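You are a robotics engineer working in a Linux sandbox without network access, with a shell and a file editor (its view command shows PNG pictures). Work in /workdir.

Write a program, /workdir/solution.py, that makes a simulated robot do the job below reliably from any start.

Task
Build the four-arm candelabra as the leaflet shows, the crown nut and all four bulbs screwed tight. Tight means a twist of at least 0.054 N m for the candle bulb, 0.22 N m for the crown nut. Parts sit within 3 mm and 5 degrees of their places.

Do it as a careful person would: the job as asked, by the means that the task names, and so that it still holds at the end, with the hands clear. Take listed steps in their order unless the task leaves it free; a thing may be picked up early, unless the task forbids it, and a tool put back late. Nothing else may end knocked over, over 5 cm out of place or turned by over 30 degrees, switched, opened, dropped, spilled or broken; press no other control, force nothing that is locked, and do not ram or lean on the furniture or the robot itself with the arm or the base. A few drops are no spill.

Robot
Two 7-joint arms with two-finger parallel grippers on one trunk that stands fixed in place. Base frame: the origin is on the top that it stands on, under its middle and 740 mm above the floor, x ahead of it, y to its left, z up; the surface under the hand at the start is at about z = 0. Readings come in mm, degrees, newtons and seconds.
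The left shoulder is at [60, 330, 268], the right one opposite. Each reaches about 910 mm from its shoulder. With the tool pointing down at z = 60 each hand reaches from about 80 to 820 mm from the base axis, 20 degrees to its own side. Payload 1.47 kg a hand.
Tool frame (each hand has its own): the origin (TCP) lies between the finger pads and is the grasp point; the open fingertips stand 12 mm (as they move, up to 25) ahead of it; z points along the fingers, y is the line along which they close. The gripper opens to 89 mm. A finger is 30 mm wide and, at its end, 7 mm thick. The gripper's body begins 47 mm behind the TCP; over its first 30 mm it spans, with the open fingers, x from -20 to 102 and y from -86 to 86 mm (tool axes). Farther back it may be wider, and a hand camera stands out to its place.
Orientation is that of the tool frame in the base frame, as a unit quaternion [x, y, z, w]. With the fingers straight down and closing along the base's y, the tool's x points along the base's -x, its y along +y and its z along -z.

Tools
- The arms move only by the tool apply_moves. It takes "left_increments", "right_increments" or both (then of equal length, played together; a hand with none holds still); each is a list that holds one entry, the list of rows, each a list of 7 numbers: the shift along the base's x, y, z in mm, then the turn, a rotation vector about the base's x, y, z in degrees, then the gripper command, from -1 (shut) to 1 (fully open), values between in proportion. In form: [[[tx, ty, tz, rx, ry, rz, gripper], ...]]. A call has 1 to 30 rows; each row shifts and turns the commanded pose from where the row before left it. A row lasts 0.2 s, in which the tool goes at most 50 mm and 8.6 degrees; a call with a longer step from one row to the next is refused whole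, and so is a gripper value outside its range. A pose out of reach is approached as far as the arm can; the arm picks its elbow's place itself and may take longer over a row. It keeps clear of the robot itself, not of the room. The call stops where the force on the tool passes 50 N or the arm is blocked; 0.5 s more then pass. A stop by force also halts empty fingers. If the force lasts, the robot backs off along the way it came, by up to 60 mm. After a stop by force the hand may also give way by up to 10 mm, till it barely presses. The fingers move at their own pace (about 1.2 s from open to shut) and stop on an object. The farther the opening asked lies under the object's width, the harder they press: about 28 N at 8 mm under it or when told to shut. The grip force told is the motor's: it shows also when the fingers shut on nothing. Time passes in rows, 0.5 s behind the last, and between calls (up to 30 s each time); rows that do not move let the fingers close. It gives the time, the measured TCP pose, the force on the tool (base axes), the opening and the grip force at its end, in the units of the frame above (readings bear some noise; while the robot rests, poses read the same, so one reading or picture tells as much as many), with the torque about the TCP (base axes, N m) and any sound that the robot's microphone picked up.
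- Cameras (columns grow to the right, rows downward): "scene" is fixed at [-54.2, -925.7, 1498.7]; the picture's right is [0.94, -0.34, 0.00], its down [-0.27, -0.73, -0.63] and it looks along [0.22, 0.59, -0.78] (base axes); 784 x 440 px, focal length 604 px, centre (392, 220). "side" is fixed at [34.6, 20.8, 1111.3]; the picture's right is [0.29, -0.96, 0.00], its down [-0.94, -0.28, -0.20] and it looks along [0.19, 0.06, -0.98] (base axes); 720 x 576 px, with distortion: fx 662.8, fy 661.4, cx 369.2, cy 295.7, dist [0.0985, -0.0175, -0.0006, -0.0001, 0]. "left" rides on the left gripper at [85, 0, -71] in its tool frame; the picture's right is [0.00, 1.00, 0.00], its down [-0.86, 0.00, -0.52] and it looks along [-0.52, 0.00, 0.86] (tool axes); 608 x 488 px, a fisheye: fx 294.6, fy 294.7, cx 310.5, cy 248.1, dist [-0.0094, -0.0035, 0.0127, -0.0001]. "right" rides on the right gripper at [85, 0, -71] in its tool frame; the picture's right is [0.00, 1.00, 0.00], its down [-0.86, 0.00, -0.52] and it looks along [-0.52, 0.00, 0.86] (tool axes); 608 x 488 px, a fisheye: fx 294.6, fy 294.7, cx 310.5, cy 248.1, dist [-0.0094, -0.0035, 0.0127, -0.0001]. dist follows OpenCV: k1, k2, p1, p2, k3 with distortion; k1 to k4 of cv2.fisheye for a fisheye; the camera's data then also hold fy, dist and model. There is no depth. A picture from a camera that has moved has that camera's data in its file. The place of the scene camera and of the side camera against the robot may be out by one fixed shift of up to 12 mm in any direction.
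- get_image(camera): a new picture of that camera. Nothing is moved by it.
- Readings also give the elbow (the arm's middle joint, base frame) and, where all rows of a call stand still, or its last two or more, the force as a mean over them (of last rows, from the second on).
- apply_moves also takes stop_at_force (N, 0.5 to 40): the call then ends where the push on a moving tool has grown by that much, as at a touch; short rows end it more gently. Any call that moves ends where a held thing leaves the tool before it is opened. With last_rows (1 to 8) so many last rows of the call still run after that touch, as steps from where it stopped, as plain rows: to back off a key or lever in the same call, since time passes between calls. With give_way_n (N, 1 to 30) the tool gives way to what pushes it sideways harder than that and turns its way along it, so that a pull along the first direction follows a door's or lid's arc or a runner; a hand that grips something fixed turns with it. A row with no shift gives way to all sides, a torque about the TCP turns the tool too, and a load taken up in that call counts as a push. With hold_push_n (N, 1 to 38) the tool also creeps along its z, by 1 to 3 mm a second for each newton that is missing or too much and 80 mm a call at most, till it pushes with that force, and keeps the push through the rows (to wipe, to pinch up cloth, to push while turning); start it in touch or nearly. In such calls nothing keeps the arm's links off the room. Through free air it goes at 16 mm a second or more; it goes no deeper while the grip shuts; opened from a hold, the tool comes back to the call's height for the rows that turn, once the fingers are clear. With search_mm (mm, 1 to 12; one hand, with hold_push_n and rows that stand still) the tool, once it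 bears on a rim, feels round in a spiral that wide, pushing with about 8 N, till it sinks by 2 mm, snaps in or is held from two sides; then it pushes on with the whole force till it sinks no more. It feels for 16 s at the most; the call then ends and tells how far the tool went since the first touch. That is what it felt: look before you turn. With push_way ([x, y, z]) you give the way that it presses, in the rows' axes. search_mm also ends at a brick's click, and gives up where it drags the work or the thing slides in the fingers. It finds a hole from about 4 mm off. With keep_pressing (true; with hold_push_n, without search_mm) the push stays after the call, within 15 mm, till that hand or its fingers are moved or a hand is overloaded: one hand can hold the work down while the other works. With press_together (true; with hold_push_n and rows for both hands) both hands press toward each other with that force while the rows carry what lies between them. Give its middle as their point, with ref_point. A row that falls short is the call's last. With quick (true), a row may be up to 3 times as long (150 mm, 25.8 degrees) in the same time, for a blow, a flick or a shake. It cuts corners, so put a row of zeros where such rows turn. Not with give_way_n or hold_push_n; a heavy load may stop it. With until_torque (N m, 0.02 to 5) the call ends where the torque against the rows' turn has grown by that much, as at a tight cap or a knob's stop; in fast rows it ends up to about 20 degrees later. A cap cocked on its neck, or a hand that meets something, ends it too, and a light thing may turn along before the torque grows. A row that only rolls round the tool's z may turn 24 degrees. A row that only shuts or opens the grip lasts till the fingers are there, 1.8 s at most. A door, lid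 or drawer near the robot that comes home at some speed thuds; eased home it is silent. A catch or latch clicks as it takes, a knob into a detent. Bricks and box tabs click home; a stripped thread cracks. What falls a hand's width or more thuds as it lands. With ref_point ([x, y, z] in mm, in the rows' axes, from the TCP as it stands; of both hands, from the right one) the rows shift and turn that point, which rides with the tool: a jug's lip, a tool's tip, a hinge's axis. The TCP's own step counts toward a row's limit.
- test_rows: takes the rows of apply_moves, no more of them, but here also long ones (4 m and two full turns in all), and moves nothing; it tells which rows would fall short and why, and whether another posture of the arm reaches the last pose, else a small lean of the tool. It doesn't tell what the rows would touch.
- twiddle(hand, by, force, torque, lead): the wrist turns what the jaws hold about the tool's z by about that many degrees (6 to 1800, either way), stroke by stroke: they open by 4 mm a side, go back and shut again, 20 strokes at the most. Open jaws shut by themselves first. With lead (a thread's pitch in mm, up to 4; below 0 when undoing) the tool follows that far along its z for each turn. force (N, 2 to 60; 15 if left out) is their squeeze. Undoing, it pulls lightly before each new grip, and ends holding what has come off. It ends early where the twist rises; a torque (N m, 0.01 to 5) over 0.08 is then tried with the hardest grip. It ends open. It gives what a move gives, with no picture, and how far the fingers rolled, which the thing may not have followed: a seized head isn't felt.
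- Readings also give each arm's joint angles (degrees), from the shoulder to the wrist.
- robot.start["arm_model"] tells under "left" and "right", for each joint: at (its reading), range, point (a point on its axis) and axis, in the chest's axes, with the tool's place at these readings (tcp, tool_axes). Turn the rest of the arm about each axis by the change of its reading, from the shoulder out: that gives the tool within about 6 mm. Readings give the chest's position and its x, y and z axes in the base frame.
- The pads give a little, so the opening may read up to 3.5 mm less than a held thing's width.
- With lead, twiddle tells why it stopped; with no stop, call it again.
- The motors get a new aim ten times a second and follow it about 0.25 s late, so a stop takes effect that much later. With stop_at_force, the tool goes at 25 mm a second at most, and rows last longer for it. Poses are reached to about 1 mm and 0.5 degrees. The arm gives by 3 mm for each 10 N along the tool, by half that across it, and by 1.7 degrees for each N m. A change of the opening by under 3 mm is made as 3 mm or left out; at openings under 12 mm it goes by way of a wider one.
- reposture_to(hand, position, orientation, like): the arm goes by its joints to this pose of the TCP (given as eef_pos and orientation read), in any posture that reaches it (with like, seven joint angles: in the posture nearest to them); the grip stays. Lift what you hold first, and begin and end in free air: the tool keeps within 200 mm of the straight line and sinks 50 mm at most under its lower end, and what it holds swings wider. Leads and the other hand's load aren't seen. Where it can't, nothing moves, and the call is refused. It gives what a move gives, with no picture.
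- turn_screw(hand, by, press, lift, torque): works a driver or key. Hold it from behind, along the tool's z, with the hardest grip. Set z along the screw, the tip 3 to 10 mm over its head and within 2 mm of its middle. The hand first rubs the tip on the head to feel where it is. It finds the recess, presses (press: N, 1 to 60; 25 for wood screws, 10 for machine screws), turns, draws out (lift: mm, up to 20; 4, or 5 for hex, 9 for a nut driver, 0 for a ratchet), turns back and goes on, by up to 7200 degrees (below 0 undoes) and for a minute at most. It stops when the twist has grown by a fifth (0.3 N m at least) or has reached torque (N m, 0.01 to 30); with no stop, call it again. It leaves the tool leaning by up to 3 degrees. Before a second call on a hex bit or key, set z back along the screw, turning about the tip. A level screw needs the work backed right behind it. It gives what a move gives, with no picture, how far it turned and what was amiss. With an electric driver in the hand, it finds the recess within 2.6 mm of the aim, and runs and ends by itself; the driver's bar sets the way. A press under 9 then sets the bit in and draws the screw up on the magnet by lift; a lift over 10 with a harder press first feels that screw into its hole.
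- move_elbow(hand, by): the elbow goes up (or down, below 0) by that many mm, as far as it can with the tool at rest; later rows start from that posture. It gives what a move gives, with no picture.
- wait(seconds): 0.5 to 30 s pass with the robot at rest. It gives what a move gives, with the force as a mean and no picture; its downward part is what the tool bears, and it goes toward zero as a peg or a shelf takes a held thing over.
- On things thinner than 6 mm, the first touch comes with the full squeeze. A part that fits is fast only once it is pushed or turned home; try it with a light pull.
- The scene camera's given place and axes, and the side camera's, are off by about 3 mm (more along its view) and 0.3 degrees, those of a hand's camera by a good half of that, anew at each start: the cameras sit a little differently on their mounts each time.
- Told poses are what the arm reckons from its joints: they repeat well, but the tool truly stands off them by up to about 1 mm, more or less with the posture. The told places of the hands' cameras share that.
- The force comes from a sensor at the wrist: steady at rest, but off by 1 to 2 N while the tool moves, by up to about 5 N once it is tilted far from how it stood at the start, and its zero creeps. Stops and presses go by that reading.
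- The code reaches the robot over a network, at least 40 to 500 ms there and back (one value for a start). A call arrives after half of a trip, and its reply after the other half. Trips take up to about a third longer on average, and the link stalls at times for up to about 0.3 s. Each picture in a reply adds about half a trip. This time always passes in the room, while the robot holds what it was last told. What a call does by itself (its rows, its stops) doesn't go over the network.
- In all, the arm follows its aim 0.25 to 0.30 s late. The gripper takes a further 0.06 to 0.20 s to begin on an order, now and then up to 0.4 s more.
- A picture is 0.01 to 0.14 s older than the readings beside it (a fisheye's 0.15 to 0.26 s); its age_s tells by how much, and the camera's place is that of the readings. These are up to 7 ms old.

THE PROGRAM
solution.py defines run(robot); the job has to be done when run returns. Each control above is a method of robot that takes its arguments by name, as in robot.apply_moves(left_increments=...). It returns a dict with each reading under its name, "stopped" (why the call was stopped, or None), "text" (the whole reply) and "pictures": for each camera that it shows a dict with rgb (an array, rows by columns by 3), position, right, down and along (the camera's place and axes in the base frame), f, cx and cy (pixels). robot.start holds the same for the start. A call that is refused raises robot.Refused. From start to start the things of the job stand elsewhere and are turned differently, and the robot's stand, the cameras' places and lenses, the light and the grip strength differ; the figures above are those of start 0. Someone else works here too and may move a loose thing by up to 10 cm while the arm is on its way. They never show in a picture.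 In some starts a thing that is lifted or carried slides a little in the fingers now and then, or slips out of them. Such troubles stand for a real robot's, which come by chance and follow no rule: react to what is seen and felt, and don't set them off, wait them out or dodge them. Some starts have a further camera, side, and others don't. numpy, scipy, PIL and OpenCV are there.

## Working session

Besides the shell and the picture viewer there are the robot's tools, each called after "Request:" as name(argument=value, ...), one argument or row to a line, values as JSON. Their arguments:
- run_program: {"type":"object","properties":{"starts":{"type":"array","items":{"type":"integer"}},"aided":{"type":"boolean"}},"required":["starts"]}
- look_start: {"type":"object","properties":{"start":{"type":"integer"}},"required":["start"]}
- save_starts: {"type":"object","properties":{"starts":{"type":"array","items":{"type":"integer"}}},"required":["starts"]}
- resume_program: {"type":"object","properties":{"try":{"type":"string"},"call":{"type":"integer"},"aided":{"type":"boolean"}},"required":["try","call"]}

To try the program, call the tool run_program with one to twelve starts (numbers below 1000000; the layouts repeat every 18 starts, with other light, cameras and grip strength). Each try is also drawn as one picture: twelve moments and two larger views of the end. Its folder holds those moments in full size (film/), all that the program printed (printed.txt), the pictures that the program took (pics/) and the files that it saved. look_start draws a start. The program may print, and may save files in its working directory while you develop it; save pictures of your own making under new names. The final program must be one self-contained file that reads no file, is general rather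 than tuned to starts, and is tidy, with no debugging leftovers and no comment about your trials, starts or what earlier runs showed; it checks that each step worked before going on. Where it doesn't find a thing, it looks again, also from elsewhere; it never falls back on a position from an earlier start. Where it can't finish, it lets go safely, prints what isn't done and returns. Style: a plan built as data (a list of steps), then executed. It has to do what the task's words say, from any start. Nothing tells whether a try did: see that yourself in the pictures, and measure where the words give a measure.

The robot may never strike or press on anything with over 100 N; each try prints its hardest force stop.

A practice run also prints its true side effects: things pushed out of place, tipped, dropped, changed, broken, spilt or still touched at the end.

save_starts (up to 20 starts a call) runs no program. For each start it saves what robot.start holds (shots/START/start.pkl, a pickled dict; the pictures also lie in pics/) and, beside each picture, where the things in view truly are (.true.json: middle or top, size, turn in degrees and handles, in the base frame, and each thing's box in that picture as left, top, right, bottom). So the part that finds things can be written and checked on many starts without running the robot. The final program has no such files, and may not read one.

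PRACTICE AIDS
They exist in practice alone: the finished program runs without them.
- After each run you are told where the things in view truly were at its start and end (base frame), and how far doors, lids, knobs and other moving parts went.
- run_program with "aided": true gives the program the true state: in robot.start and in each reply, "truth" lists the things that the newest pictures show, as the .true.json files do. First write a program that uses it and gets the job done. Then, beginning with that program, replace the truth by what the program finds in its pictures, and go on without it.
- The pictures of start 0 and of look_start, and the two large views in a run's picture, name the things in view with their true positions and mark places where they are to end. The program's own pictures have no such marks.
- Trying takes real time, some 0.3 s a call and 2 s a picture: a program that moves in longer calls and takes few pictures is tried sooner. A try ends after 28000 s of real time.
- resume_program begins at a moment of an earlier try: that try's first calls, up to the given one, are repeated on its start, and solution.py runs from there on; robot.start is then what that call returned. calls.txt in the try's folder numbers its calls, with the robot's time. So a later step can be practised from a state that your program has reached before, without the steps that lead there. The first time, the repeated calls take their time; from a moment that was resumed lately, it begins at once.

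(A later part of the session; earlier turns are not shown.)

```bash
cd /workdir && cat dev/dv2.py && cat dev/u7.py && cat dev/u6.py && cat dev/exp16.py && cat dev/exp13.py && cat dev/exp12.py && ls runs && ls runs/017_start0 | head -30
```

```text
import sys,glob,json,pickle,time
sys.path.insert(0,'/workdir/dev')
def load_src(upto='z'):
    return '\n'.join(open(f).read() for f in sorted(glob.glob('/workdir/src/?_*.py')) if f.split('/')[-1][0]<=upto)
def say(*a): print(*[round(float(x),2) if isinstance(x,float) else x for x in a])
def trace(*a): pass
def keep(*a): pass
import linecache
_s=load_src(); linecache.cache['SRC']=(len(_s),None,_s.splitlines(True),'SRC')
exec(compile(_s,'SRC','exec'))
np.set_printoptions(suppress=True,precision=2,linewidth=170)
from dv import loadpic,tile
MOUNT0={'right':np.array([-2.2,2.3,3.05,.2,-.24,.03]),'left':np.array([.15,.52,1.15,-.13,-.05,0])}
def pic0(run,n,opening=89.):
    f=glob.glob(f'/workdir/runs/{run:03d}_start0/pics/{n:03d}_[lr]*.png')[0]
    return View(loadpic(f),MOUNT0['left' if 'left' in f else 'right'],opening)
def shots(run):
    d=glob.glob(f'/workdir/runs/{run}')[0]
    S=pickle.load(open(d+'/shots.pkl','rb')); F=sorted([f for f in glob.glob(d+'/pics/*.png') if not f.split('/')[-1].startswith('000_')],key=lambda f:int(f.split('/')[-1].split('_')[0]))
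    def get(k):
        s=S[k]; p=dict(s['picture']); p['rgb']=cv2.imread(F[k])[:,:,::-1].copy()
        v=View(p,s['mount'],s['opening']); v.tool=Frame(s['R'],s['p']); v.side=s['side']; v.tag=k; v.file=F[k]; return v
    return get,len(S)
def rect(v,o,ex,ey,xr,yr,s=8,grid=10,gamma=1):
    X,Y=np.meshgrid(np.arange(xr[0],xr[1],1/s),np.arange(yr[1],yr[0],-1/s))
    uv=v.pixels(np.array(o,float)+X[...,None]*np.array(ex)+Y[...,None]*np.array(ey)).astype(np.float32)
    im=cv2.remap((255*(v.rgb[:,:,::-1]/255.)**gamma).astype(np.uint8),uv[...,0],uv[...,1],cv2.INTER_CUBIC)
    if grid:
        o2=im.copy()
        for x in range(int(np.ceil(xr[0]/grid))*grid,int(xr[1]),grid):
            px=int(round((x-xr[0])*s));cv2.line(o2,(px,0),(px,im.shape[0]),(0,255,0),1);cv2.putText(im,str(x),(px+2,12),0,.4,(255,255,255),1)
        for y in range(int(np.ceil(yr[0]/grid))*grid,int(yr[1]),grid):
            py=int(round((yr[1]-y)*s));cv2.line(o2,(0,py),(im.shape[1],py),(0,255,0),1);cv2.putText(im,str(y),(2,py-2),0,.4,(255,255,255),1)
        im=cv2.addWeighted(im,.75,o2,.25,0)
    return im
def side(v,o,xr,yr,s=8,grid=10,gamma=1):
    d=np.array([o[0],o[1],0.])-v.camera.p;d[2]=0;d/=np.linalg.norm(d)
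    return rect(v,[o[0],o[1],0],[d[1],-d[0],0],[0,0,1],xr,yr,s,grid,gamma)
def show(ims,cols): cv2.imwrite('/workdir/v/m.png',tile(ims,cols)); print('written')
PAL=np.array([[60,60,160],[0,200,255],[60,120,170],[200,200,0],[255,255,255],[30,30,30],[150,255,150],[90,90,90]],np.uint8)
def labelled(v):
    o=np.zeros(v.labels.shape+(3,),np.uint8)+np.uint8([200,0,200])
    for k,c in ((0,0),(2,2),(4,6),(6,4),(5,5),(3,3),(1,1),(7,7)): o[v.labels&(1<<k)>0]=PAL[c]
    return o
def bgr(v): return v.rgb[:,:,::-1].copy()

def draw(v,things,size=420,pad=25,gamma=.8,reach=2,full=False):
    E,C,S=outline(v,things); at,n,st,ok=None,None,None,None
    allp=v.pixels(np.vstack([t.skin for t in things])); lo,hi=allp.min(0)-pad,allp.max(0)+pad
    if full: lo,hi=np.array([0,0]),np.array([608,488])
    c=(lo+hi)/2; s=size/max(hi-lo); M=np.array([[s,0,size/2-s*c[0]],[0,s,size/2-s*c[1]]])
    im=cv2.warpAffine((255*(v.rgb[:,:,::-1]/255.)**gamma).astype(np.uint8),M,(size,size),flags=cv2.INTER_CUBIC)
    if len(E):
        at,n,w=sightings(v,E,C,S,reach); p=v.pixels(E[:,0]); good=(w>0)&(length(at-p)<1.2)
        for q,g,sil in zip(p@M[:,:2].T+M[:,2],good,S): cv2.circle(im,tuple((q*8).round().astype(int).tolist()),10,((0,255,0) if sil else (255,255,0)) if g else (0,0,255) if sil else (255,0,255),-1,cv2.LINE_AA,3)
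    return im
from dv2 import *
for s in sorted(int(x.split('/')[-1]) for x in glob.glob('shots/*')):
    c=Cell(pickle.load(open(f'shots/{s}/start.pkl','rb'))); say(s,c.table.yaw,c.near,c.far,c.far-c.near,np.array(c.ends))
for s in ('1','14','17'):
    get,n=shots('014_start'+s); c=Cell(pickle.load(open(f'shots/{s}/start.pkl','rb')))
    V=[get(k) for k in range(22)]; M={'left':np.zeros(6),'right':np.zeros(6)}
    for v in V: v.mount=M[v.side]
    S=V[:6]+V[11:17]; t=time.time()
    c.find_furniture(S); c.find_stand(S); say([(x.shape.name,x.frame.p,round(x.frame.yaw)) for x in c.things()],time.time()-t)
    for h,W in (('left',V[6:11]),('right',V[17:22])):
        c.stand=standing(c.stand.p*[1,1,0],socket_yaw(W,c.stand)); y=c.stand.yaw
        c.stand,f=calibrate(W,M[h],c.stand); say(h,M[h],c.stand.p,y,c.stand.yaw,f,time.time()-t)
    T=json.load(open(f'shots/{s}/pics/000_scene.true.json'))['things']; C=np.array([t['centre'] for t in T]); say(T[0]['centre'],T[0]['yaw'])
    _say=say; say=lambda *a:0
    for sh in HANDLING: c.search(S,sh,HANDLING[sh].count)
    say=_say
    for th in c.loose:
        k=np.argmin(length(C[:,:2]-th.middle[:2])); say('   ',th.shape.name,c.measure(S,th),th.middle,th.middle[:2]-C[k,:2],tilt(th.frame.axis))
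    say(time.time()-t)
from dv2 import *
get,n=shots('017_start0')
ims=[]
for k,shape,G in((0,NUT,frame_of(pose_of([0,0,31],0))),(3,BULB,frame_of(pose_of([0,0,58],0))),(6,SLEEVE,frame_of(pose_of([0,0,42],0))),(9,CUP,frame_of(pose_of([0,0,26],0))),(12,ARM,frame_of(pose_of([8.7,0,26],180)))):
    v=get(k); th=Thing(shape,v.tool@G.inverse()); t=time.time()
    piv=v.tool.moved([0,0,12,0,0,0])
    m,sup=fit([v],[th],piv,[2,.4,2,.4,3,.3]); th.frame=m@th.frame
    d=piv.inverse()@m@piv
    say(shape.name,sup,d.p,turn_of(d.R),time.time()-t)
    ims.append(draw(v,[th],400,15))
    w=get(k+1); w.labels[w.labels==HIDDEN]=0; t2=Thing(shape,th.frame); m,sup=fit([w],[t2],piv,[4,4,4,2,2,2],(10,6,4,2,2)); t2.frame=m@t2.frame
    d=piv.inverse()@m@piv; say('    side',sup,d.p,turn_of(d.R))
    ims.append(draw(w,[t2],400,8))
show(ims[0::2]+ims[1::2],5)
def run(robot):
    L,R=Hand(robot,'left'),Hand(robot,'right')
    L.mount[:]=[.15,.52,1.15,-.13,-.05,0]; R.mount[:]=[-2.2,2.3,3.05,.2,-.24,.03]
    def park(h):
        p=h.around(300,20,300); h.move(pose_of(p,h.heading(p)+h.sign*30))
    def show(H,V,C,yaw,z,opening,mid,yaws,lean=(0,0)):
        C=np.array([*C,0.]); H.grip(opening)
        H.move(pose_of(C+250*UP,yaw,lean)); H.move(pose_of(C+(z+60)*UP,yaw,lean)); H.move(pose_of(C+z*UP,yaw,lean),step=10,rest=1); H.grip(0)
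        H.move(pose_of(C+(z+40)*UP,yaw,lean),step=10); H.move(pose_of(C+300*UP,yaw,lean))
        X=np.array([330.,80*H.sign,300])
        for y in yaws:
            H.move(pose_of(X,y),rest=2); H.look()
            for d,dz in((170,0),(160,-45)):
                vy=V.heading(X)+V.sign*10; Q=axes_of(pose_of(X,vy,(0,-50)))
                V.move(pose_of(X+(mid+dz)*UP-d*way(vy)-Q@CAMERA.p,vy,(0,-50)),rest=2); V.look()
            V.move(shifted(V.aim,-90*way(vy)+40*UP))
        H.move(pose_of(C+300*UP,yaw,lean)); park(V)
        return C
    def back(H,C,yaw,z,opening):
        H.move(pose_of(C+(z+30)*UP,yaw)); H.move(pose_of(C+z*UP,yaw),step=2,stop_at_force=3); H.grip(opening); H.move(pose_of(C+300*UP,yaw))
    park(L)
    for C,yaw,z,o,mid in(((272.7,-79.8),-30,31,50,-15),((438,-178),-101,66,55,-30),((331,-194),-60,42,46,-25)):
        C=show(R,L,C,yaw,z,o,mid,(-50,)); back(R,C,yaw,z,o)
    park(R)
    C=show(L,R,(315,218),100,26,66,-20,(50,)); back(L,C,100,26,66)
    show(L,R,np.array([373,318])-38.8*way(169)[:2],-11,62,36,-25,(140,50),(0,-2))
def run(robot):
    L,R=Hand(robot,'left'),Hand(robot,'right')
    try:
        body(robot,L,R)
    finally:
        pickle.dump(PICS,open('pics.pkl','wb'))
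def pose(y,l): return spin(y)@turn([0,-l,0])@DOWN
CREAM=np.array([.3,.7,.65])
def holder(H,X,yaw,up):
    V=[]
    H.go(X+[0,0,up+90]+85*way(yaw),yaw,0)
    H.go(X+[0,0,up+25]+85*way(yaw),yaw,0,rest=2); V.append(H.look())
    H.go(X+[0,0,up+25]+35*way(yaw),rest=2); V.append(H.look())
    x=circ(V,[*X,9],DARK); say('holder outer',x)
    y=circ(V,[*X,7.2],DARK); say('holder inner',y)
    return x[:3]
def body(robot,L,R):
    HX=[np.array([361.5,-28.8,146]),np.array([228,45,146])]
    for k,(C,y) in enumerate((((331,-194),-60),((239,-206),-100))):
        C=np.array([*C,0.]); R.grip(46)
        R.go(C+[0,0,260],y,0)
        R.go(C+[0,0,120]+70*way(y),rest=2); V=[R.look()]
        R.go(C+[0,0,100],rest=2); V.append(R.look())
        x=circ(V,[*C[:2],38,9.5],DARK); say('sleeve',x); C[:2]=x[:2]
        R.go(C+[0,0,42],step=15,rest=1); R.look(); R.grip(0); R.show('grip'); R.look()
        R.go(C+[0,0,240],rest=2); R.show('lift'); R.look()
        y2=(-72,-30)[k]
        X=holder(R,HX[k],y2,42); HX[k][:2]=X[:2]; T=HX[k]+[0,0,42]
        R.go(T+[0,0,30],rest=2); v=R.look()
        x=circ([v],[*X[:2],T[2]+30-4,9.5],DARK); say('held',x-[*v.p,0])
        R.go(T+[0,0,5],rest=2); R.look(); R.show('over'); say('T',T)
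        R.go(T+[0,0,-48],step=1.5,stop_at_force=2); R.show('touch'); R.look()
        if R.p[2]>T[2]-30:
            R.play([np.zeros(6)]*3,hold_push_n=4,search_mm=2); R.show('search'); R.look()
        R.grip(40); R.show('open'); R.go(R.p+[0,0,110],rest=2); R.look()
    for k,C in enumerate(((437,-178),(426,-237))):
        C=np.array([*C,0.]); R.grip(55); y=-101
        R.go(R.p*[1,1,0]+[0,0,300]); R.go(C+[0,0,300],y,0)
        R.go(C+[0,0,160]+85*way(y),rest=2); R.look()
        R.go(C+[0,0,150],rest=2); R.look()
        C[0]+=1
        R.go(C+[0,0,66],step=10,rest=1); R.look(); R.grip(0); R.show('grip'); R.look()
        R.go(C+[0,0,100],step=5,rest=2); R.show('lift'); R.look()
        R.go(C+[0,0,300],rest=2); R.show('lift'); R.look()
        y2=(40,70)[k]
        R.go(HX[k]+[0,0,160],y2)
        holder(R,HX[k],y2,58); T=HX[k]+[0,0,58]
        R.go(T+[0,0,30],rest=2); v=R.look()
        R.go(T+[0,0,5],rest=2); R.look(); R.show('over'); say('T',T)
        R.go(T+[0,0,-30],step=1,stop_at_force=2); R.show('touch'); R.look()
        if R.p[2]>T[2]-2:
            R.play([np.zeros(6)]*3,hold_push_n=4,search_mm=2); R.show('search'); R.look()
        for j in range(3):
            R.go(by=-90,astep=15,hold_push_n=3,give_way_n=1.5,until_torque=.1); R.show('turn')
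        for j in range(3):
            R.call('twiddle',by=900,lead=2.8,torque=.04); R.show('twiddle'); R.look()
            if R.state['stopped']: break
        if k==0:
            R.grip(0); R.show('shut')
            for j in range(24):
                R.go(by=-2 if j<14 else -6,rest=3); R.show('tight')
        R.grip(55); R.go(R.p+[0,0,100],rest=2); R.look()
def run(robot):
    L,R=Hand(robot,'left'),Hand(robot,'right')
    try:
        body(robot,L,R)
    finally:
        pickle.dump(PICS,open('pics.pkl','wb'))
def pose(y,l): return spin(y)@turn([0,-l,0])@DOWN
TEAL=np.array([-.8,.4,.45])
def holder(H,X,yaw,lean):
    V=[]; Q=pose(yaw,lean); cam=Q@CAMERA_AT
    H.go(X+[0,0,110]+40*way(yaw),yaw,lean)
    H.go(X+[0,0,80]+60*way(yaw),yaw,lean,rest=2); V.append(H.look())
    H.go(X+[0,0,60]+50*way(yaw+90),rest=2); V.append(H.look())
    H.go(X+[0,0,60]-50*way(yaw+90),rest=2); V.append(H.look())
    x=circ(V,[*X,9],DARK); say('holder outer',x)
    x=circ(V,[*X,7.2],DARK); say('holder inner',x)
    return x[:3]
def body(robot,L,R):
    R.go([300,-400,350],-20,0)
    S=np.array([327.,79.5,0])
    for k,(C,y,lean,a,y2) in enumerate((((315,218),100,-20,108,90),((140,229),-30,-35,198,-40),((153,408),60,-40,18,0),((209,514),75,0,-72,0))):
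        C=np.array([*C,0.]); L.grip(66)
        L.go(C+[0,0,260]+150*way(y)*(k in(1,2)),y,lean); Q=pose(y,lean); th=np.radians(-lean)
        L.go(C+[0,0,13]-110*Q[:,2]+40*way(y),rest=2); V=[L.look()]
        L.go(C+[0,0,13]-75*Q[:,2],rest=2); V.append(L.look())
        x=circ(V,[*C[:2],14,24.2],TEAL); say('cup',x); C[:2]=x[:2]
        cx=-8*np.sin(th)/.707; cz=22.5-(10-(cx+15)*np.sin(th))/np.cos(th); G=C+[0,0,12.5]-Q@[cx,0,cz]
        L.go(G,step=15,rest=1); L.look(); L.grip(0); L.show('grip'); L.look()
        L.go(G+[0,0,25],step=10)
        L.go(G+[0,0,25]-120*Q[:,2]); L.go(L.p*[1,1,0]+[0,0,250]+100*way(y)*(k in(1,2)),rest=2); L.show('lift'); v=L.look()
        X=holder(L,S+109*way(a)+[0,0,145],y2,lean)
        Q=pose(y2,lean); T=X-Q@[cx,0,cz]+[0,0,12.5]
        L.go(T+[0,0,40],rest=2); v=L.look()
        x=circ([v],[*X[:2],X[2]+40+14,24.2],TEAL); say('held',x-[*X,0]); T[:2]-=(x[:2]-X[:2])-(v.p-L.p)[:2]
        L.go(T+[0,0,8],rest=2); L.look(); L.show('over'); say('T',T)
        ok=L.go(T+[0,0,-52],step=1.5,stop_at_force=2); L.show('touch'); L.look()
        if L.p[2]>T[2]-30:
            L.play([np.zeros(6)]*3,hold_push_n=4,search_mm=2,push_way=[0,0,-1]); L.show('search'); L.look()
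        L.grip(60); L.show('open'); L.go(L.p+[0,0,110],rest=2); L.look()
        L.go(L.p*[1,1,0]+[0,0,280])
    L.go([300,400,350],20,0)
002_start14
003_start0
004_start0
005_start0
006_start0
007_start0
008_start0
009_start0
010_start0
011_start0
012_start0
013_start0
014_start1
014_start14
014_start17
015_start0
017_start0
calls.txt
film
film.png
log.txt
pics
printed.txt
shots.pkl
solution.py
```

View /workdir/start0/pics/000_side.png

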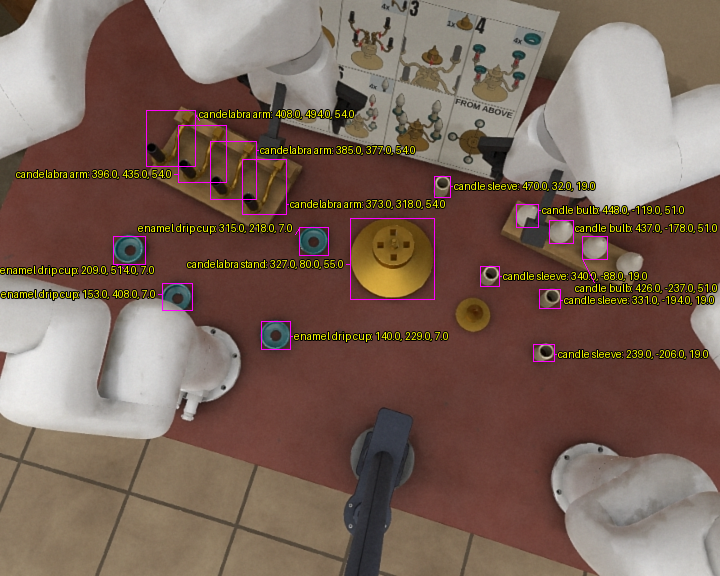

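```bash
cd /workdir && for f in exp9 exp10 exp11 exp14 exp15; do echo "## $f"; cat dev/$f.py; done; cat dev/hand0.py | head -80; head -c 3000 runs/017_start0/log.txt
```

```text
## exp9
def run(robot):
    L,R=Hand(robot,'left'),Hand(robot,'right')
    try:
        body(robot,L,R)
    finally:
        pickle.dump(PICS,open('pics.pkl','wb'))
def body(robot,L,R):
    BR=np.array([0,.7,-.7])
    R.go([280,-80,260],-60,0)
    N=np.array([272.7,-79.8,0])
    R.go(N+[0,0,120],rest=2); R.grip(50); v=R.look()
    R.go(N+[0,0,31],step=10,rest=1); R.look(); R.grip(0); R.show('nut grip'); R.look()
    R.go(N+[0,0,220],rest=2); R.show('lift'); R.look()
    S=np.array([328.1,79.9,0])
    R.go(S+[0,0,220]+85*way(-30),-30,rest=2); R.look()
    R.go(S+[0,0,180]+60*way(-30),-30,rest=2); R.look()
    R.go(S+[0,0,190],-30,rest=2); R.look()
    R.go(S+[0,0,150],rest=2); R.look()
    R.go(S+[0,0,125],step=1,stop_at_force=3); R.show('touch'); R.look()
    R.play([np.zeros(6)]*3,hold_push_n=5,search_mm=3); R.show('search'); R.look()
    for k in range(3):
        R.go(by=-90,astep=15,hold_push_n=4,until_torque=.15); R.show('turn')
    for k in range(4):
        R.call('twiddle',by=1080,lead=1.25,torque=.3); R.show('twiddle'); say(R.state['text'].split('\n')[-3:]); R.look()
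        if R.state['stopped']: break
    R.grip(60); R.go(S+[0,0,230],rest=2); R.look()
    R.go([300,-150,300],0); R.grip(89)
    # one gripper seen by the other
    L.go([330,300,300],90,rest=2)
## exp10
def run(robot):
    L,R=Hand(robot,'left'),Hand(robot,'right')
    try:
        body(robot,L,R)
    finally:
        pickle.dump(PICS,open('pics.pkl','wb'))
def holder(H,X,yaw,dz=0):
    V=[]
    H.go(X+[0,0,110+dz]+85*way(yaw),yaw,0,rest=2); V.append(H.look())
    H.go(X+[0,0,85+dz]+40*way(yaw),rest=2); V.append(H.look())
    H.go(X+[0,0,85+dz],rest=2); V.append(H.look())
    x=circ(V,[*X,7.2],DARK); say('holder inner',x)
    say('holder outer',circ(V[:1],[*x[:3],9],DARK,.01))
    return x[:3]
def body(robot,L,R):
    R.go([330,-110,340],90,50,rest=2)
    for yaw,w in((0,89),(0,30),(90,30),(180,89)):
        L.grip(w); L.go([330,160,260],yaw,0,rest=2); R.look(); L.show('L')
    R.go([300,-200,300],0,0)
    S=np.array([327.,79.5,0])
    for k,(C,yaw) in enumerate((((140,229),-72),((153,408),-30))):
        C=np.array([*C,0.]); L.grip(70)
        L.go(C+[0,0,260],yaw+180,0); y=yaw+180
        L.go(C+[0,0,120]+60*way(y),rest=2); V=[L.look()]
        L.go(C+[0,0,100],rest=2); V.append(L.look())
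        x=circ(V,[*C[:2],14,24.2],np.array([-.8,.4,.45])); say('cup',x); C[:2]=x[:2]
        L.go(C+[0,0,26],step=15,rest=1); L.look(); L.grip(0); L.show('grip'); L.look()
        L.go(C+[0,0,240],rest=2); L.show('lift'); L.look()
        X=holder(L,S+109*way(108+90*k)+[0,0,145],y)
        L.go(X+[0,0,50],rest=2); L.look()
        L.go(X+[0,0,32],rest=2); L.look(); L.show('over')
        ok=L.go(X+[0,0,-30],step=1.5,stop_at_force=2); L.show('touch'); L.look()
        if L.p[2]>X[2]+10:
            L.play([np.zeros(6)]*3,hold_push_n=4,search_mm=2); L.show('search'); L.look()
        L.grip(60); L.show('open'); L.go(X+[0,0,110],rest=2); L.look()
    L.go([300,330,300],90)
## exp11
def run(robot):
    L,R=Hand(robot,'left'),Hand(robot,'right')
    R.go([300,-400,350],-20,0); L.grip(66)
    B=np.array([60,330,0.])
    for head in(-60,70):
        L.go(B+330*way(head/2)+[0,0,330],head+25,0)
        L.go(B+330*way(head)+[0,0,300],head+25,0,rest=1); say('q',L.read('joint angles'))
        for r in(102,130,170,210,250):
            for lean in(0,-15,-25,-35,-45):
                C=B+r*way(head)+[0,0,30]
                t=L.test((B+300*way(head)+[0,0,150],head+20,lean),(B+r*way(head)+[0,0,90],head+20,lean),(C,head+20,lean))
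                say(head,r,lean,t['text'][:330].replace('\n',' | '))
                if 'every row' in t['text']: break
    say(t.keys())
## exp14
def run(robot):
    hands=[Hand(robot,'left'),Hand(robot,'right')]
    S=np.array([t['centre'] for t in robot.start['truth'] if 'stand' in t['name']][0])*[1,1,0]
    def at(h,r,a,z=380,off=90,lean=(0,20)):
        p=h.around(r,a,z); return pose_of(p,h.heading(p)+h.sign*off,lean)
    for h in hands: h.move(shifted(h.aim,[0,0,380-h.aim[2]]))
    hands[1].move(at(hands[1],330,35))
    for h in hands:
        for r,a in((300,65),(300,25),(520,10),(520,-30),(300,-15),(300,-55)):
            h.move(at(h,r,a),rest=2); h.look()
        h.move(pose_of(S+[0,0,260],h.aim[3]))
        for off,back,z in((40,80,150),(130,20,170),(220,80,190),(310,50,150),(175,60,230)):
            yaw=h.heading(S)+h.sign*off
            h.move(pose_of(S+z*UP+back*way(yaw),yaw),rest=2); h.look()
        h.move(shifted(h.aim,[0,0,150]),at(h,330,0),at(h,330,35))
## exp15
def swivel(h):
    R=axes_of(h.aim); w=h.aim[:3]-247*R[:,2]-h.shoulder; w=unit(w); e=h.read('elbow')-h.shoulder
    u=unit(UP-w*w[2]); s=np.cross(u,w)
    return np.degrees(np.arctan2(e@s,e@u))*h.sign
def run(robot):
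    L,R=Hand(robot,'left'),Hand(robot,'right')
    def q(h,tag): say('Q',tag,h.read('joint angles'),'elbow',h.read('elbow'),'swivel',swivel(h))
    def at(h,r,a,z=300,off=90,lean=(0,0)):
        p=h.around(r,a,z); return pose_of(p,h.heading(p)+h.sign*off,lean)
    q(R,'start'); R.move(at(R,330,30)); q(R,'park')
    q(L,'start'); L.call('move_elbow',hand='left',by=300); q(L,'up')
    for off in(90,180,270,340,270,180,90,10,-20,90,180):
        L.move(at(L,370,-30,off=off)); q(L,off)
    L.call('move_elbow',hand='left',by=300); q(L,'up')
    for r,a,z,off in((300,30,300,180),(300,60,300,180),(250,60,100,180),(300,60,300,90),(300,0,300,90),(500,0,300,90),(300,-50,300,90),(370,-30,300,180)):
        L.move(at(L,r,a,z,off)); q(L,(r,a,z,off))
    L.move(at(L,370,-30,off=20)); q(L,'before')
    L.call('reposture_to',hand='left',position=list(map(float,L.aim[:3])),orientation=list(map(float,Rotation.from_matrix(axes_of(L.aim)).as_quat())),like=[30,-10,0,120,0,70,-160]); q(L,'reposture')
    L.take_over()
    for p in([130,0,60],[100,0,60],[70,0,150],[60,0,300],[0,0,300]):
        rows=L.rows(L.aim,[pose_of([200,0,300],90),pose_of(p,90)],400,60); say(p,robot.test_rows(**L.increments(rows))['text'][:200])
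    L.move(at(L,330,30))
    R.move(at(R,300,0,380,180)); R.move(at(R,380,0,400,180,(0,70)),rest=2); R.look()
    R.move(at(R,380,0,400,180,(0,100)),rest=2); R.look()
    R.move(at(R,380,-30,420,180,(0,100)),rest=2); R.look()

import pickle
LOG = open('log.txt','w')
np.set_printoptions(suppress=True,precision=2,linewidth=170)
def say(*a): print(*a, file=LOG, flush=True)
PICS=[]
DOWN = np.diag([-1.0, 1.0, -1.0])
MOUNT={'right':[-2.2,2.3,3.05,.2,-.24,.03],'left':[.15,.52,1.15,-.13,-.05,0]}

class Hand:
    def __init__(self, robot, side):
        self.robot, self.side = robot, side
        self.state = robot.start if side+'_width' in robot.start else robot.wait(seconds=.5)
        self.opening = min(89,self.read('width'))
        self.sync()
        self.mount=MOUNT[side]; self.off=[]
    def read(self, name): return np.array(self.state[f"{self.side}_{name}"], float)
    def sync(self):
        self.p = self.read('eef_pos'); self.R = Rotation.from_quat(self.read('orientation')).as_matrix()
    def yaw_at(self,R,p):
        shoulder=np.array([60,330 if self.side=='left' else -330,0])
        head=bearing(p-shoulder); y=bearing((R@DOWN)[:,1])-90
        return head+((y-head+35)%360-35 if self.side=='left' else (y-head-35)%360+35-360)
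    def show(self,tag):
        l=self.state;h=self.side
        e=Rotation.from_matrix(Rotation.from_quat(self.read('orientation')).as_matrix()@DOWN).as_euler('ZYX',degrees=True)
        extra={k:v for k,v in l.items() if not k.startswith(('left_','right_','chest')) and k not in('text','time','pictures','truth') and v is not None and 'joints allow' not in k and not k.startswith('stopped in')}
        say(tag,l['time'],'p',self.read('eef_pos'),'ypr',e.round(1),'F',self.read('wrist_force'),'M',self.read('moment'),'w',l[h+'_width'],l[h+'_grasp_force'],'j7',l[h+'_joint angles'][6],str(extra)[:330] if extra else '')
    def play(self, steps, **options):
        rows=[[float(v) for v in s]+[self.opening/44.5-1] for s in steps]
        self.state=self.robot.apply_moves(**{self.side+'_increments':[rows]},**options)
        for s in steps:
            self.p=self.p+s[:3]; self.R=turn(s[3:])@self.R
        if np.linalg.norm(self.read('eef_pos')-self.p)>4 and not self.state['stopped'] and 'hold_push_n' not in options:
            say('SHORT',self.p,self.read('eef_pos'),self.state['text'][:400]); self.sync(); return False
        if self.state['stopped'] or 'hold_push_n' in options or 'give_way_n' in options: self.sync()
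        return not self.state['stopped']
    def go(self,p=None,yaw=None,lean=None,step=40,rest=0,astep=8,by=None,**options):
        p0,R0=self.p,self.R; y0=self.yaw_at(R0,p0); l0=turn_of(spin(-y0)@R0@DOWN)
        p=p0 if p is None else np.array(p,float)
        y1=self.yaw_at(spin(y0 if yaw is None else yaw)@DOWN,p); l1=l0 if lean is None else np.array([0,-lean,0.])
        if by is not None: y1=y0+by
        n=int(max(1,np.ceil(np.linalg.norm(p-p0)/step),np.ceil((abs(y1-y0)+np.linalg.norm(l1-l0))/astep)))
        q,Q,steps=p0,R0,[]
        for t in np.arange(1,n+1)/n:
            d=np.round(p0+t*(p-p0)-q,1); w=np.round(turn_of(spin(y0+t*(y1-y0))@turn(l0+t*(l1-l0))@DOWN@Q.T),1)
            q,Q=q+d,turn(w)@Q; steps.append(np.r_[d,w])
        steps+=[np.zeros(6)]*rest
        for k in range(0,len(steps),30):
            if not self.play(steps[k:k+30],**options): return False
        return True
    def test(self,*goals):
        q,Q=self.p,self.R; y0=self.yaw_at(Q,q); l0=turn_of(spin(-y0)@Q@DOWN); rows=[]
        for p,yaw,lean in goals:
            p=np.array(p,float); y1=self.yaw_at(spin(yaw)@DOWN,p); l1=np.array([0,-lean,0.]); p0=q
            n=int(1+abs(y1-y0)//60)
            for t in np.arange(1,n+1)/n:
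                d=p0+t*(p-p0)-q; w=turn_of(spin(y0+t*(y1-y0))@turn(l0+t*(l1-l0))@DOWN@Q.T); q,Q=q+d,turn(w)@Q
                rows.append([*map(float,d),*map(float,w),self.opening/44.5-1])
            y0,l0=y1,l1
        return self.robot.test_rows(**{self.side+'_increments':[rows]})
    def grip(self,w):
        self.opening=w; self.play([np.zeros(6)])
    def look(self):
        c=self.robot.get_image(camera=self.side)['pictures'][self.side]
        PICS.append((self.side,{k:v for k,v in self.state.items() if k not in('pictures','truth')},c,self.p.copy(),self.R.copy()))
        v=View(c,self.mount); self.off.append(v.p-self.read('eef_pos')); v.p=v.p-np.median(self.off,0)
        return v
    def call(self,name,**k):
        self.state=getattr(self.robot,name)(hand=self.side,**k); self.sync(); self.opening=min(89,float(self.read('width')))

def circ(V,x0,tint,sz=3):
    x0=np.array(x0,float);x=x0.copy();sp=np.array([5,5,sz,.3])
    o=lambda x:ring(x[3],x[2],tint,centre=[x[0],x[1],0])
    for reach in(8,4,2,2):
        M=[measure(v,o(x),reach) for v in V]
        x=solve(lambda x:np.concatenate([np.sum((v.pixels(o(x)[:,:3])-at)*n,1)*(st>5) for v,(at,n,st) in zip(V,M)]),x,(x0,sp),3,.4 if reach<4 else reach/4)
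    return x
   . 1.1 l wait [400.8 231.7 318.6   0.1  -0.   -0.1] F [-0.1  0.   0.1] Mz 0.0 w 88.8 j7 -135.1 {'seconds': 0.5} 
   . 2.3 r wait [384.1 -80.5 333.6  -0.2   0.1   0. ] F [ 0.  -0.1  0.1] Mz 0.0 w 88.8 j7 -141.1 {'seconds': 0.5} 
   . 4.4 l apply [341.5 432.3 300.1  50.1   0.3   0. ] F [0.1 0.5 0.2] Mz -0.01 w 88.8 j7 -111.1  
   . 6.1 r apply [384.1 -80.5 333.6  -0.2   0.1   0. ] F [ 0.1 -0.2  0. ] Mz 0.0 w 50.0 j7 -141.1  
   . 7.6 r apply [272.7 -80.8 250.  -30.3  -0.1  -0.1] F [ 0.  -0.1  0. ] Mz 0.01 w 50.0 j7 -102.7  
   . 9.1 r apply [272.1 -80.1  90.5 -30.3  -0.4   0. ] F [-0.2 -0.2  0. ] Mz 0.01 w 50.0 j7 -102.0  
   . 11.2 r apply [272.6 -79.8  31.2 -30.1  -0.1  -0.1] F [ 0.1 -0.4  0.2] Mz 0.01 w 50.0 j7 -100.2  
   . 12.7 r apply [272.5 -79.9  30.9 -30.1  -0.1  -0.1] F [-0.1 -0.6  0.2] Mz 0.01 w 28.8 j7 -100.3  
   . 14.2 r apply [271.8 -80.4  70.6 -30.1  -0.1  -0.1] F [ 0.2 -0.3 -1.2] Mz 0.0 w 28.8 j7 -101.7  
   . 16.1 r apply [272.3 -80.  298.9 -30.1  -0.2  -0.1] F [ 0.2 -0.2 -1.7] Mz 0.0 w 28.8 j7 -102.9  
   . 17.8 r apply [330.3 -79.9 299.7 -50.1  -0.   -0.3] F [ 0.  -0.2 -1.5] Mz 0.0 w 28.8 j7 -88.7  
   # pic 0
   . 23.0 l apply [286.9 -35.3 306.6 -46.7  -0.5 -50.2] F [-2.   5.1  2.3] Mz -0.07 w 88.8 j7 -116.4  
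   # pic 1
   . 24.6 l apply [288.3 -43.4 279.6 -47.1  -1.1 -51.9] F [-14.8  15.7  30.6] Mz -0.11 w 88.8 j7 -103.5  
   # pic 2
   . 26.1 l apply [233.   22.8 298.9 -46.7   0.  -50. ] F [ 0.5  0.3 -0.3] Mz -0.06 w 88.8 j7 -120.7  
   . 27.4 r apply [272.3 -80.3 299.7 -29.9   0.1  -0.2] F [ 0.  -0.4 -1.1] Mz 0.0 w 28.8 j7 -103.1  
   . 31.9 l apply [342.2 433.2 300.9  50.1  -0.1   0.2] F [-0.7  0.   0.2] Mz 0.01 w 88.8 j7 -110.5  
   . 34.0 r apply [271.8 -80.2  60.8 -30.    0.   -0.1] F [ 0.2 -0.3 -1.3] Mz 0.01 w 28.8 j7 -101.5  
   . 37.7 r apply [272.7 -80.   30.9 -30.    0.   -0.1] F [ 0.1 -0.4 -1.4] Mz 0.01 w 28.8 j7 -100.3 {'stop_at_force': 3} 
   . 39.2 r apply [272.6 -80.1  30.8 -30.    0.   -0.1] F [ 0.1 -0.4 -0.1] Mz 0.01 w 50.4 j7 -100.4  
   . 41.3 r apply [272.5 -80.3 299.7 -30.    0.1   0. ] F [ 0.1 -0.3  0.1] Mz 0.01 w 50.4 j7 -103.1  
   . 42.4 r apply [272.8 -80.3 299.7 -30.   -0.    0. ] F [ 0.3 -0.3  0.1] Mz 0.0 w 55.6 j7 -103.1  
   . 44.9 r apply [ 438.1 -178.6  249.9 -101.2    0.1    0.1] F [ 0.2 -0.4 -0.1] Mz 0.01 w 55.6 j7 -56.9  
   . 46.4 r apply [ 438.6 -178.1  125.6 -101.1   -0.1   -0.1] F [ 0.2 -0.3  0.2] Mz 0.0 w 55.6 j7 -56.9  
   . 48.5 r apply [ 437.4 -178.2   66.  -101.1    0.1   -0.1] F [ 0.3 -0.5  0.1] Mz 0.0 w 55.6 j7 -56.7  
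   . 50.0 r apply [ 437.4 -178.2   66.3 -101.1    0.1   -0.1] F [ 0.2 -0.6  0.5] Mz 0.01 w 34.9 j7 -56.7  
   . 51.5 r apply [ 438.1 -178.1  106.4 -101.1    0.1   -0.1] F [0. 0. 0.] Mz 0.0 w 34.9 j7 -56.9  
   . 53.2 r apply [ 437.  -178.6  299.8 -101.1   -0.1   -0.1] F [ 0.4 -0.3 -0.4] Mz -0.01 w 34.9 j7 -57.2  
   . 55.7 r apply [329.2 -80.  299.4 -49.8   0.   -0.1] F [ 0.1 -0.6 -0.2] Mz 0.0 w 34.9 j7 -89.6  
   # pic 3
   . 60.8 l apply [285.7 -32.7 296.2 -46.
```

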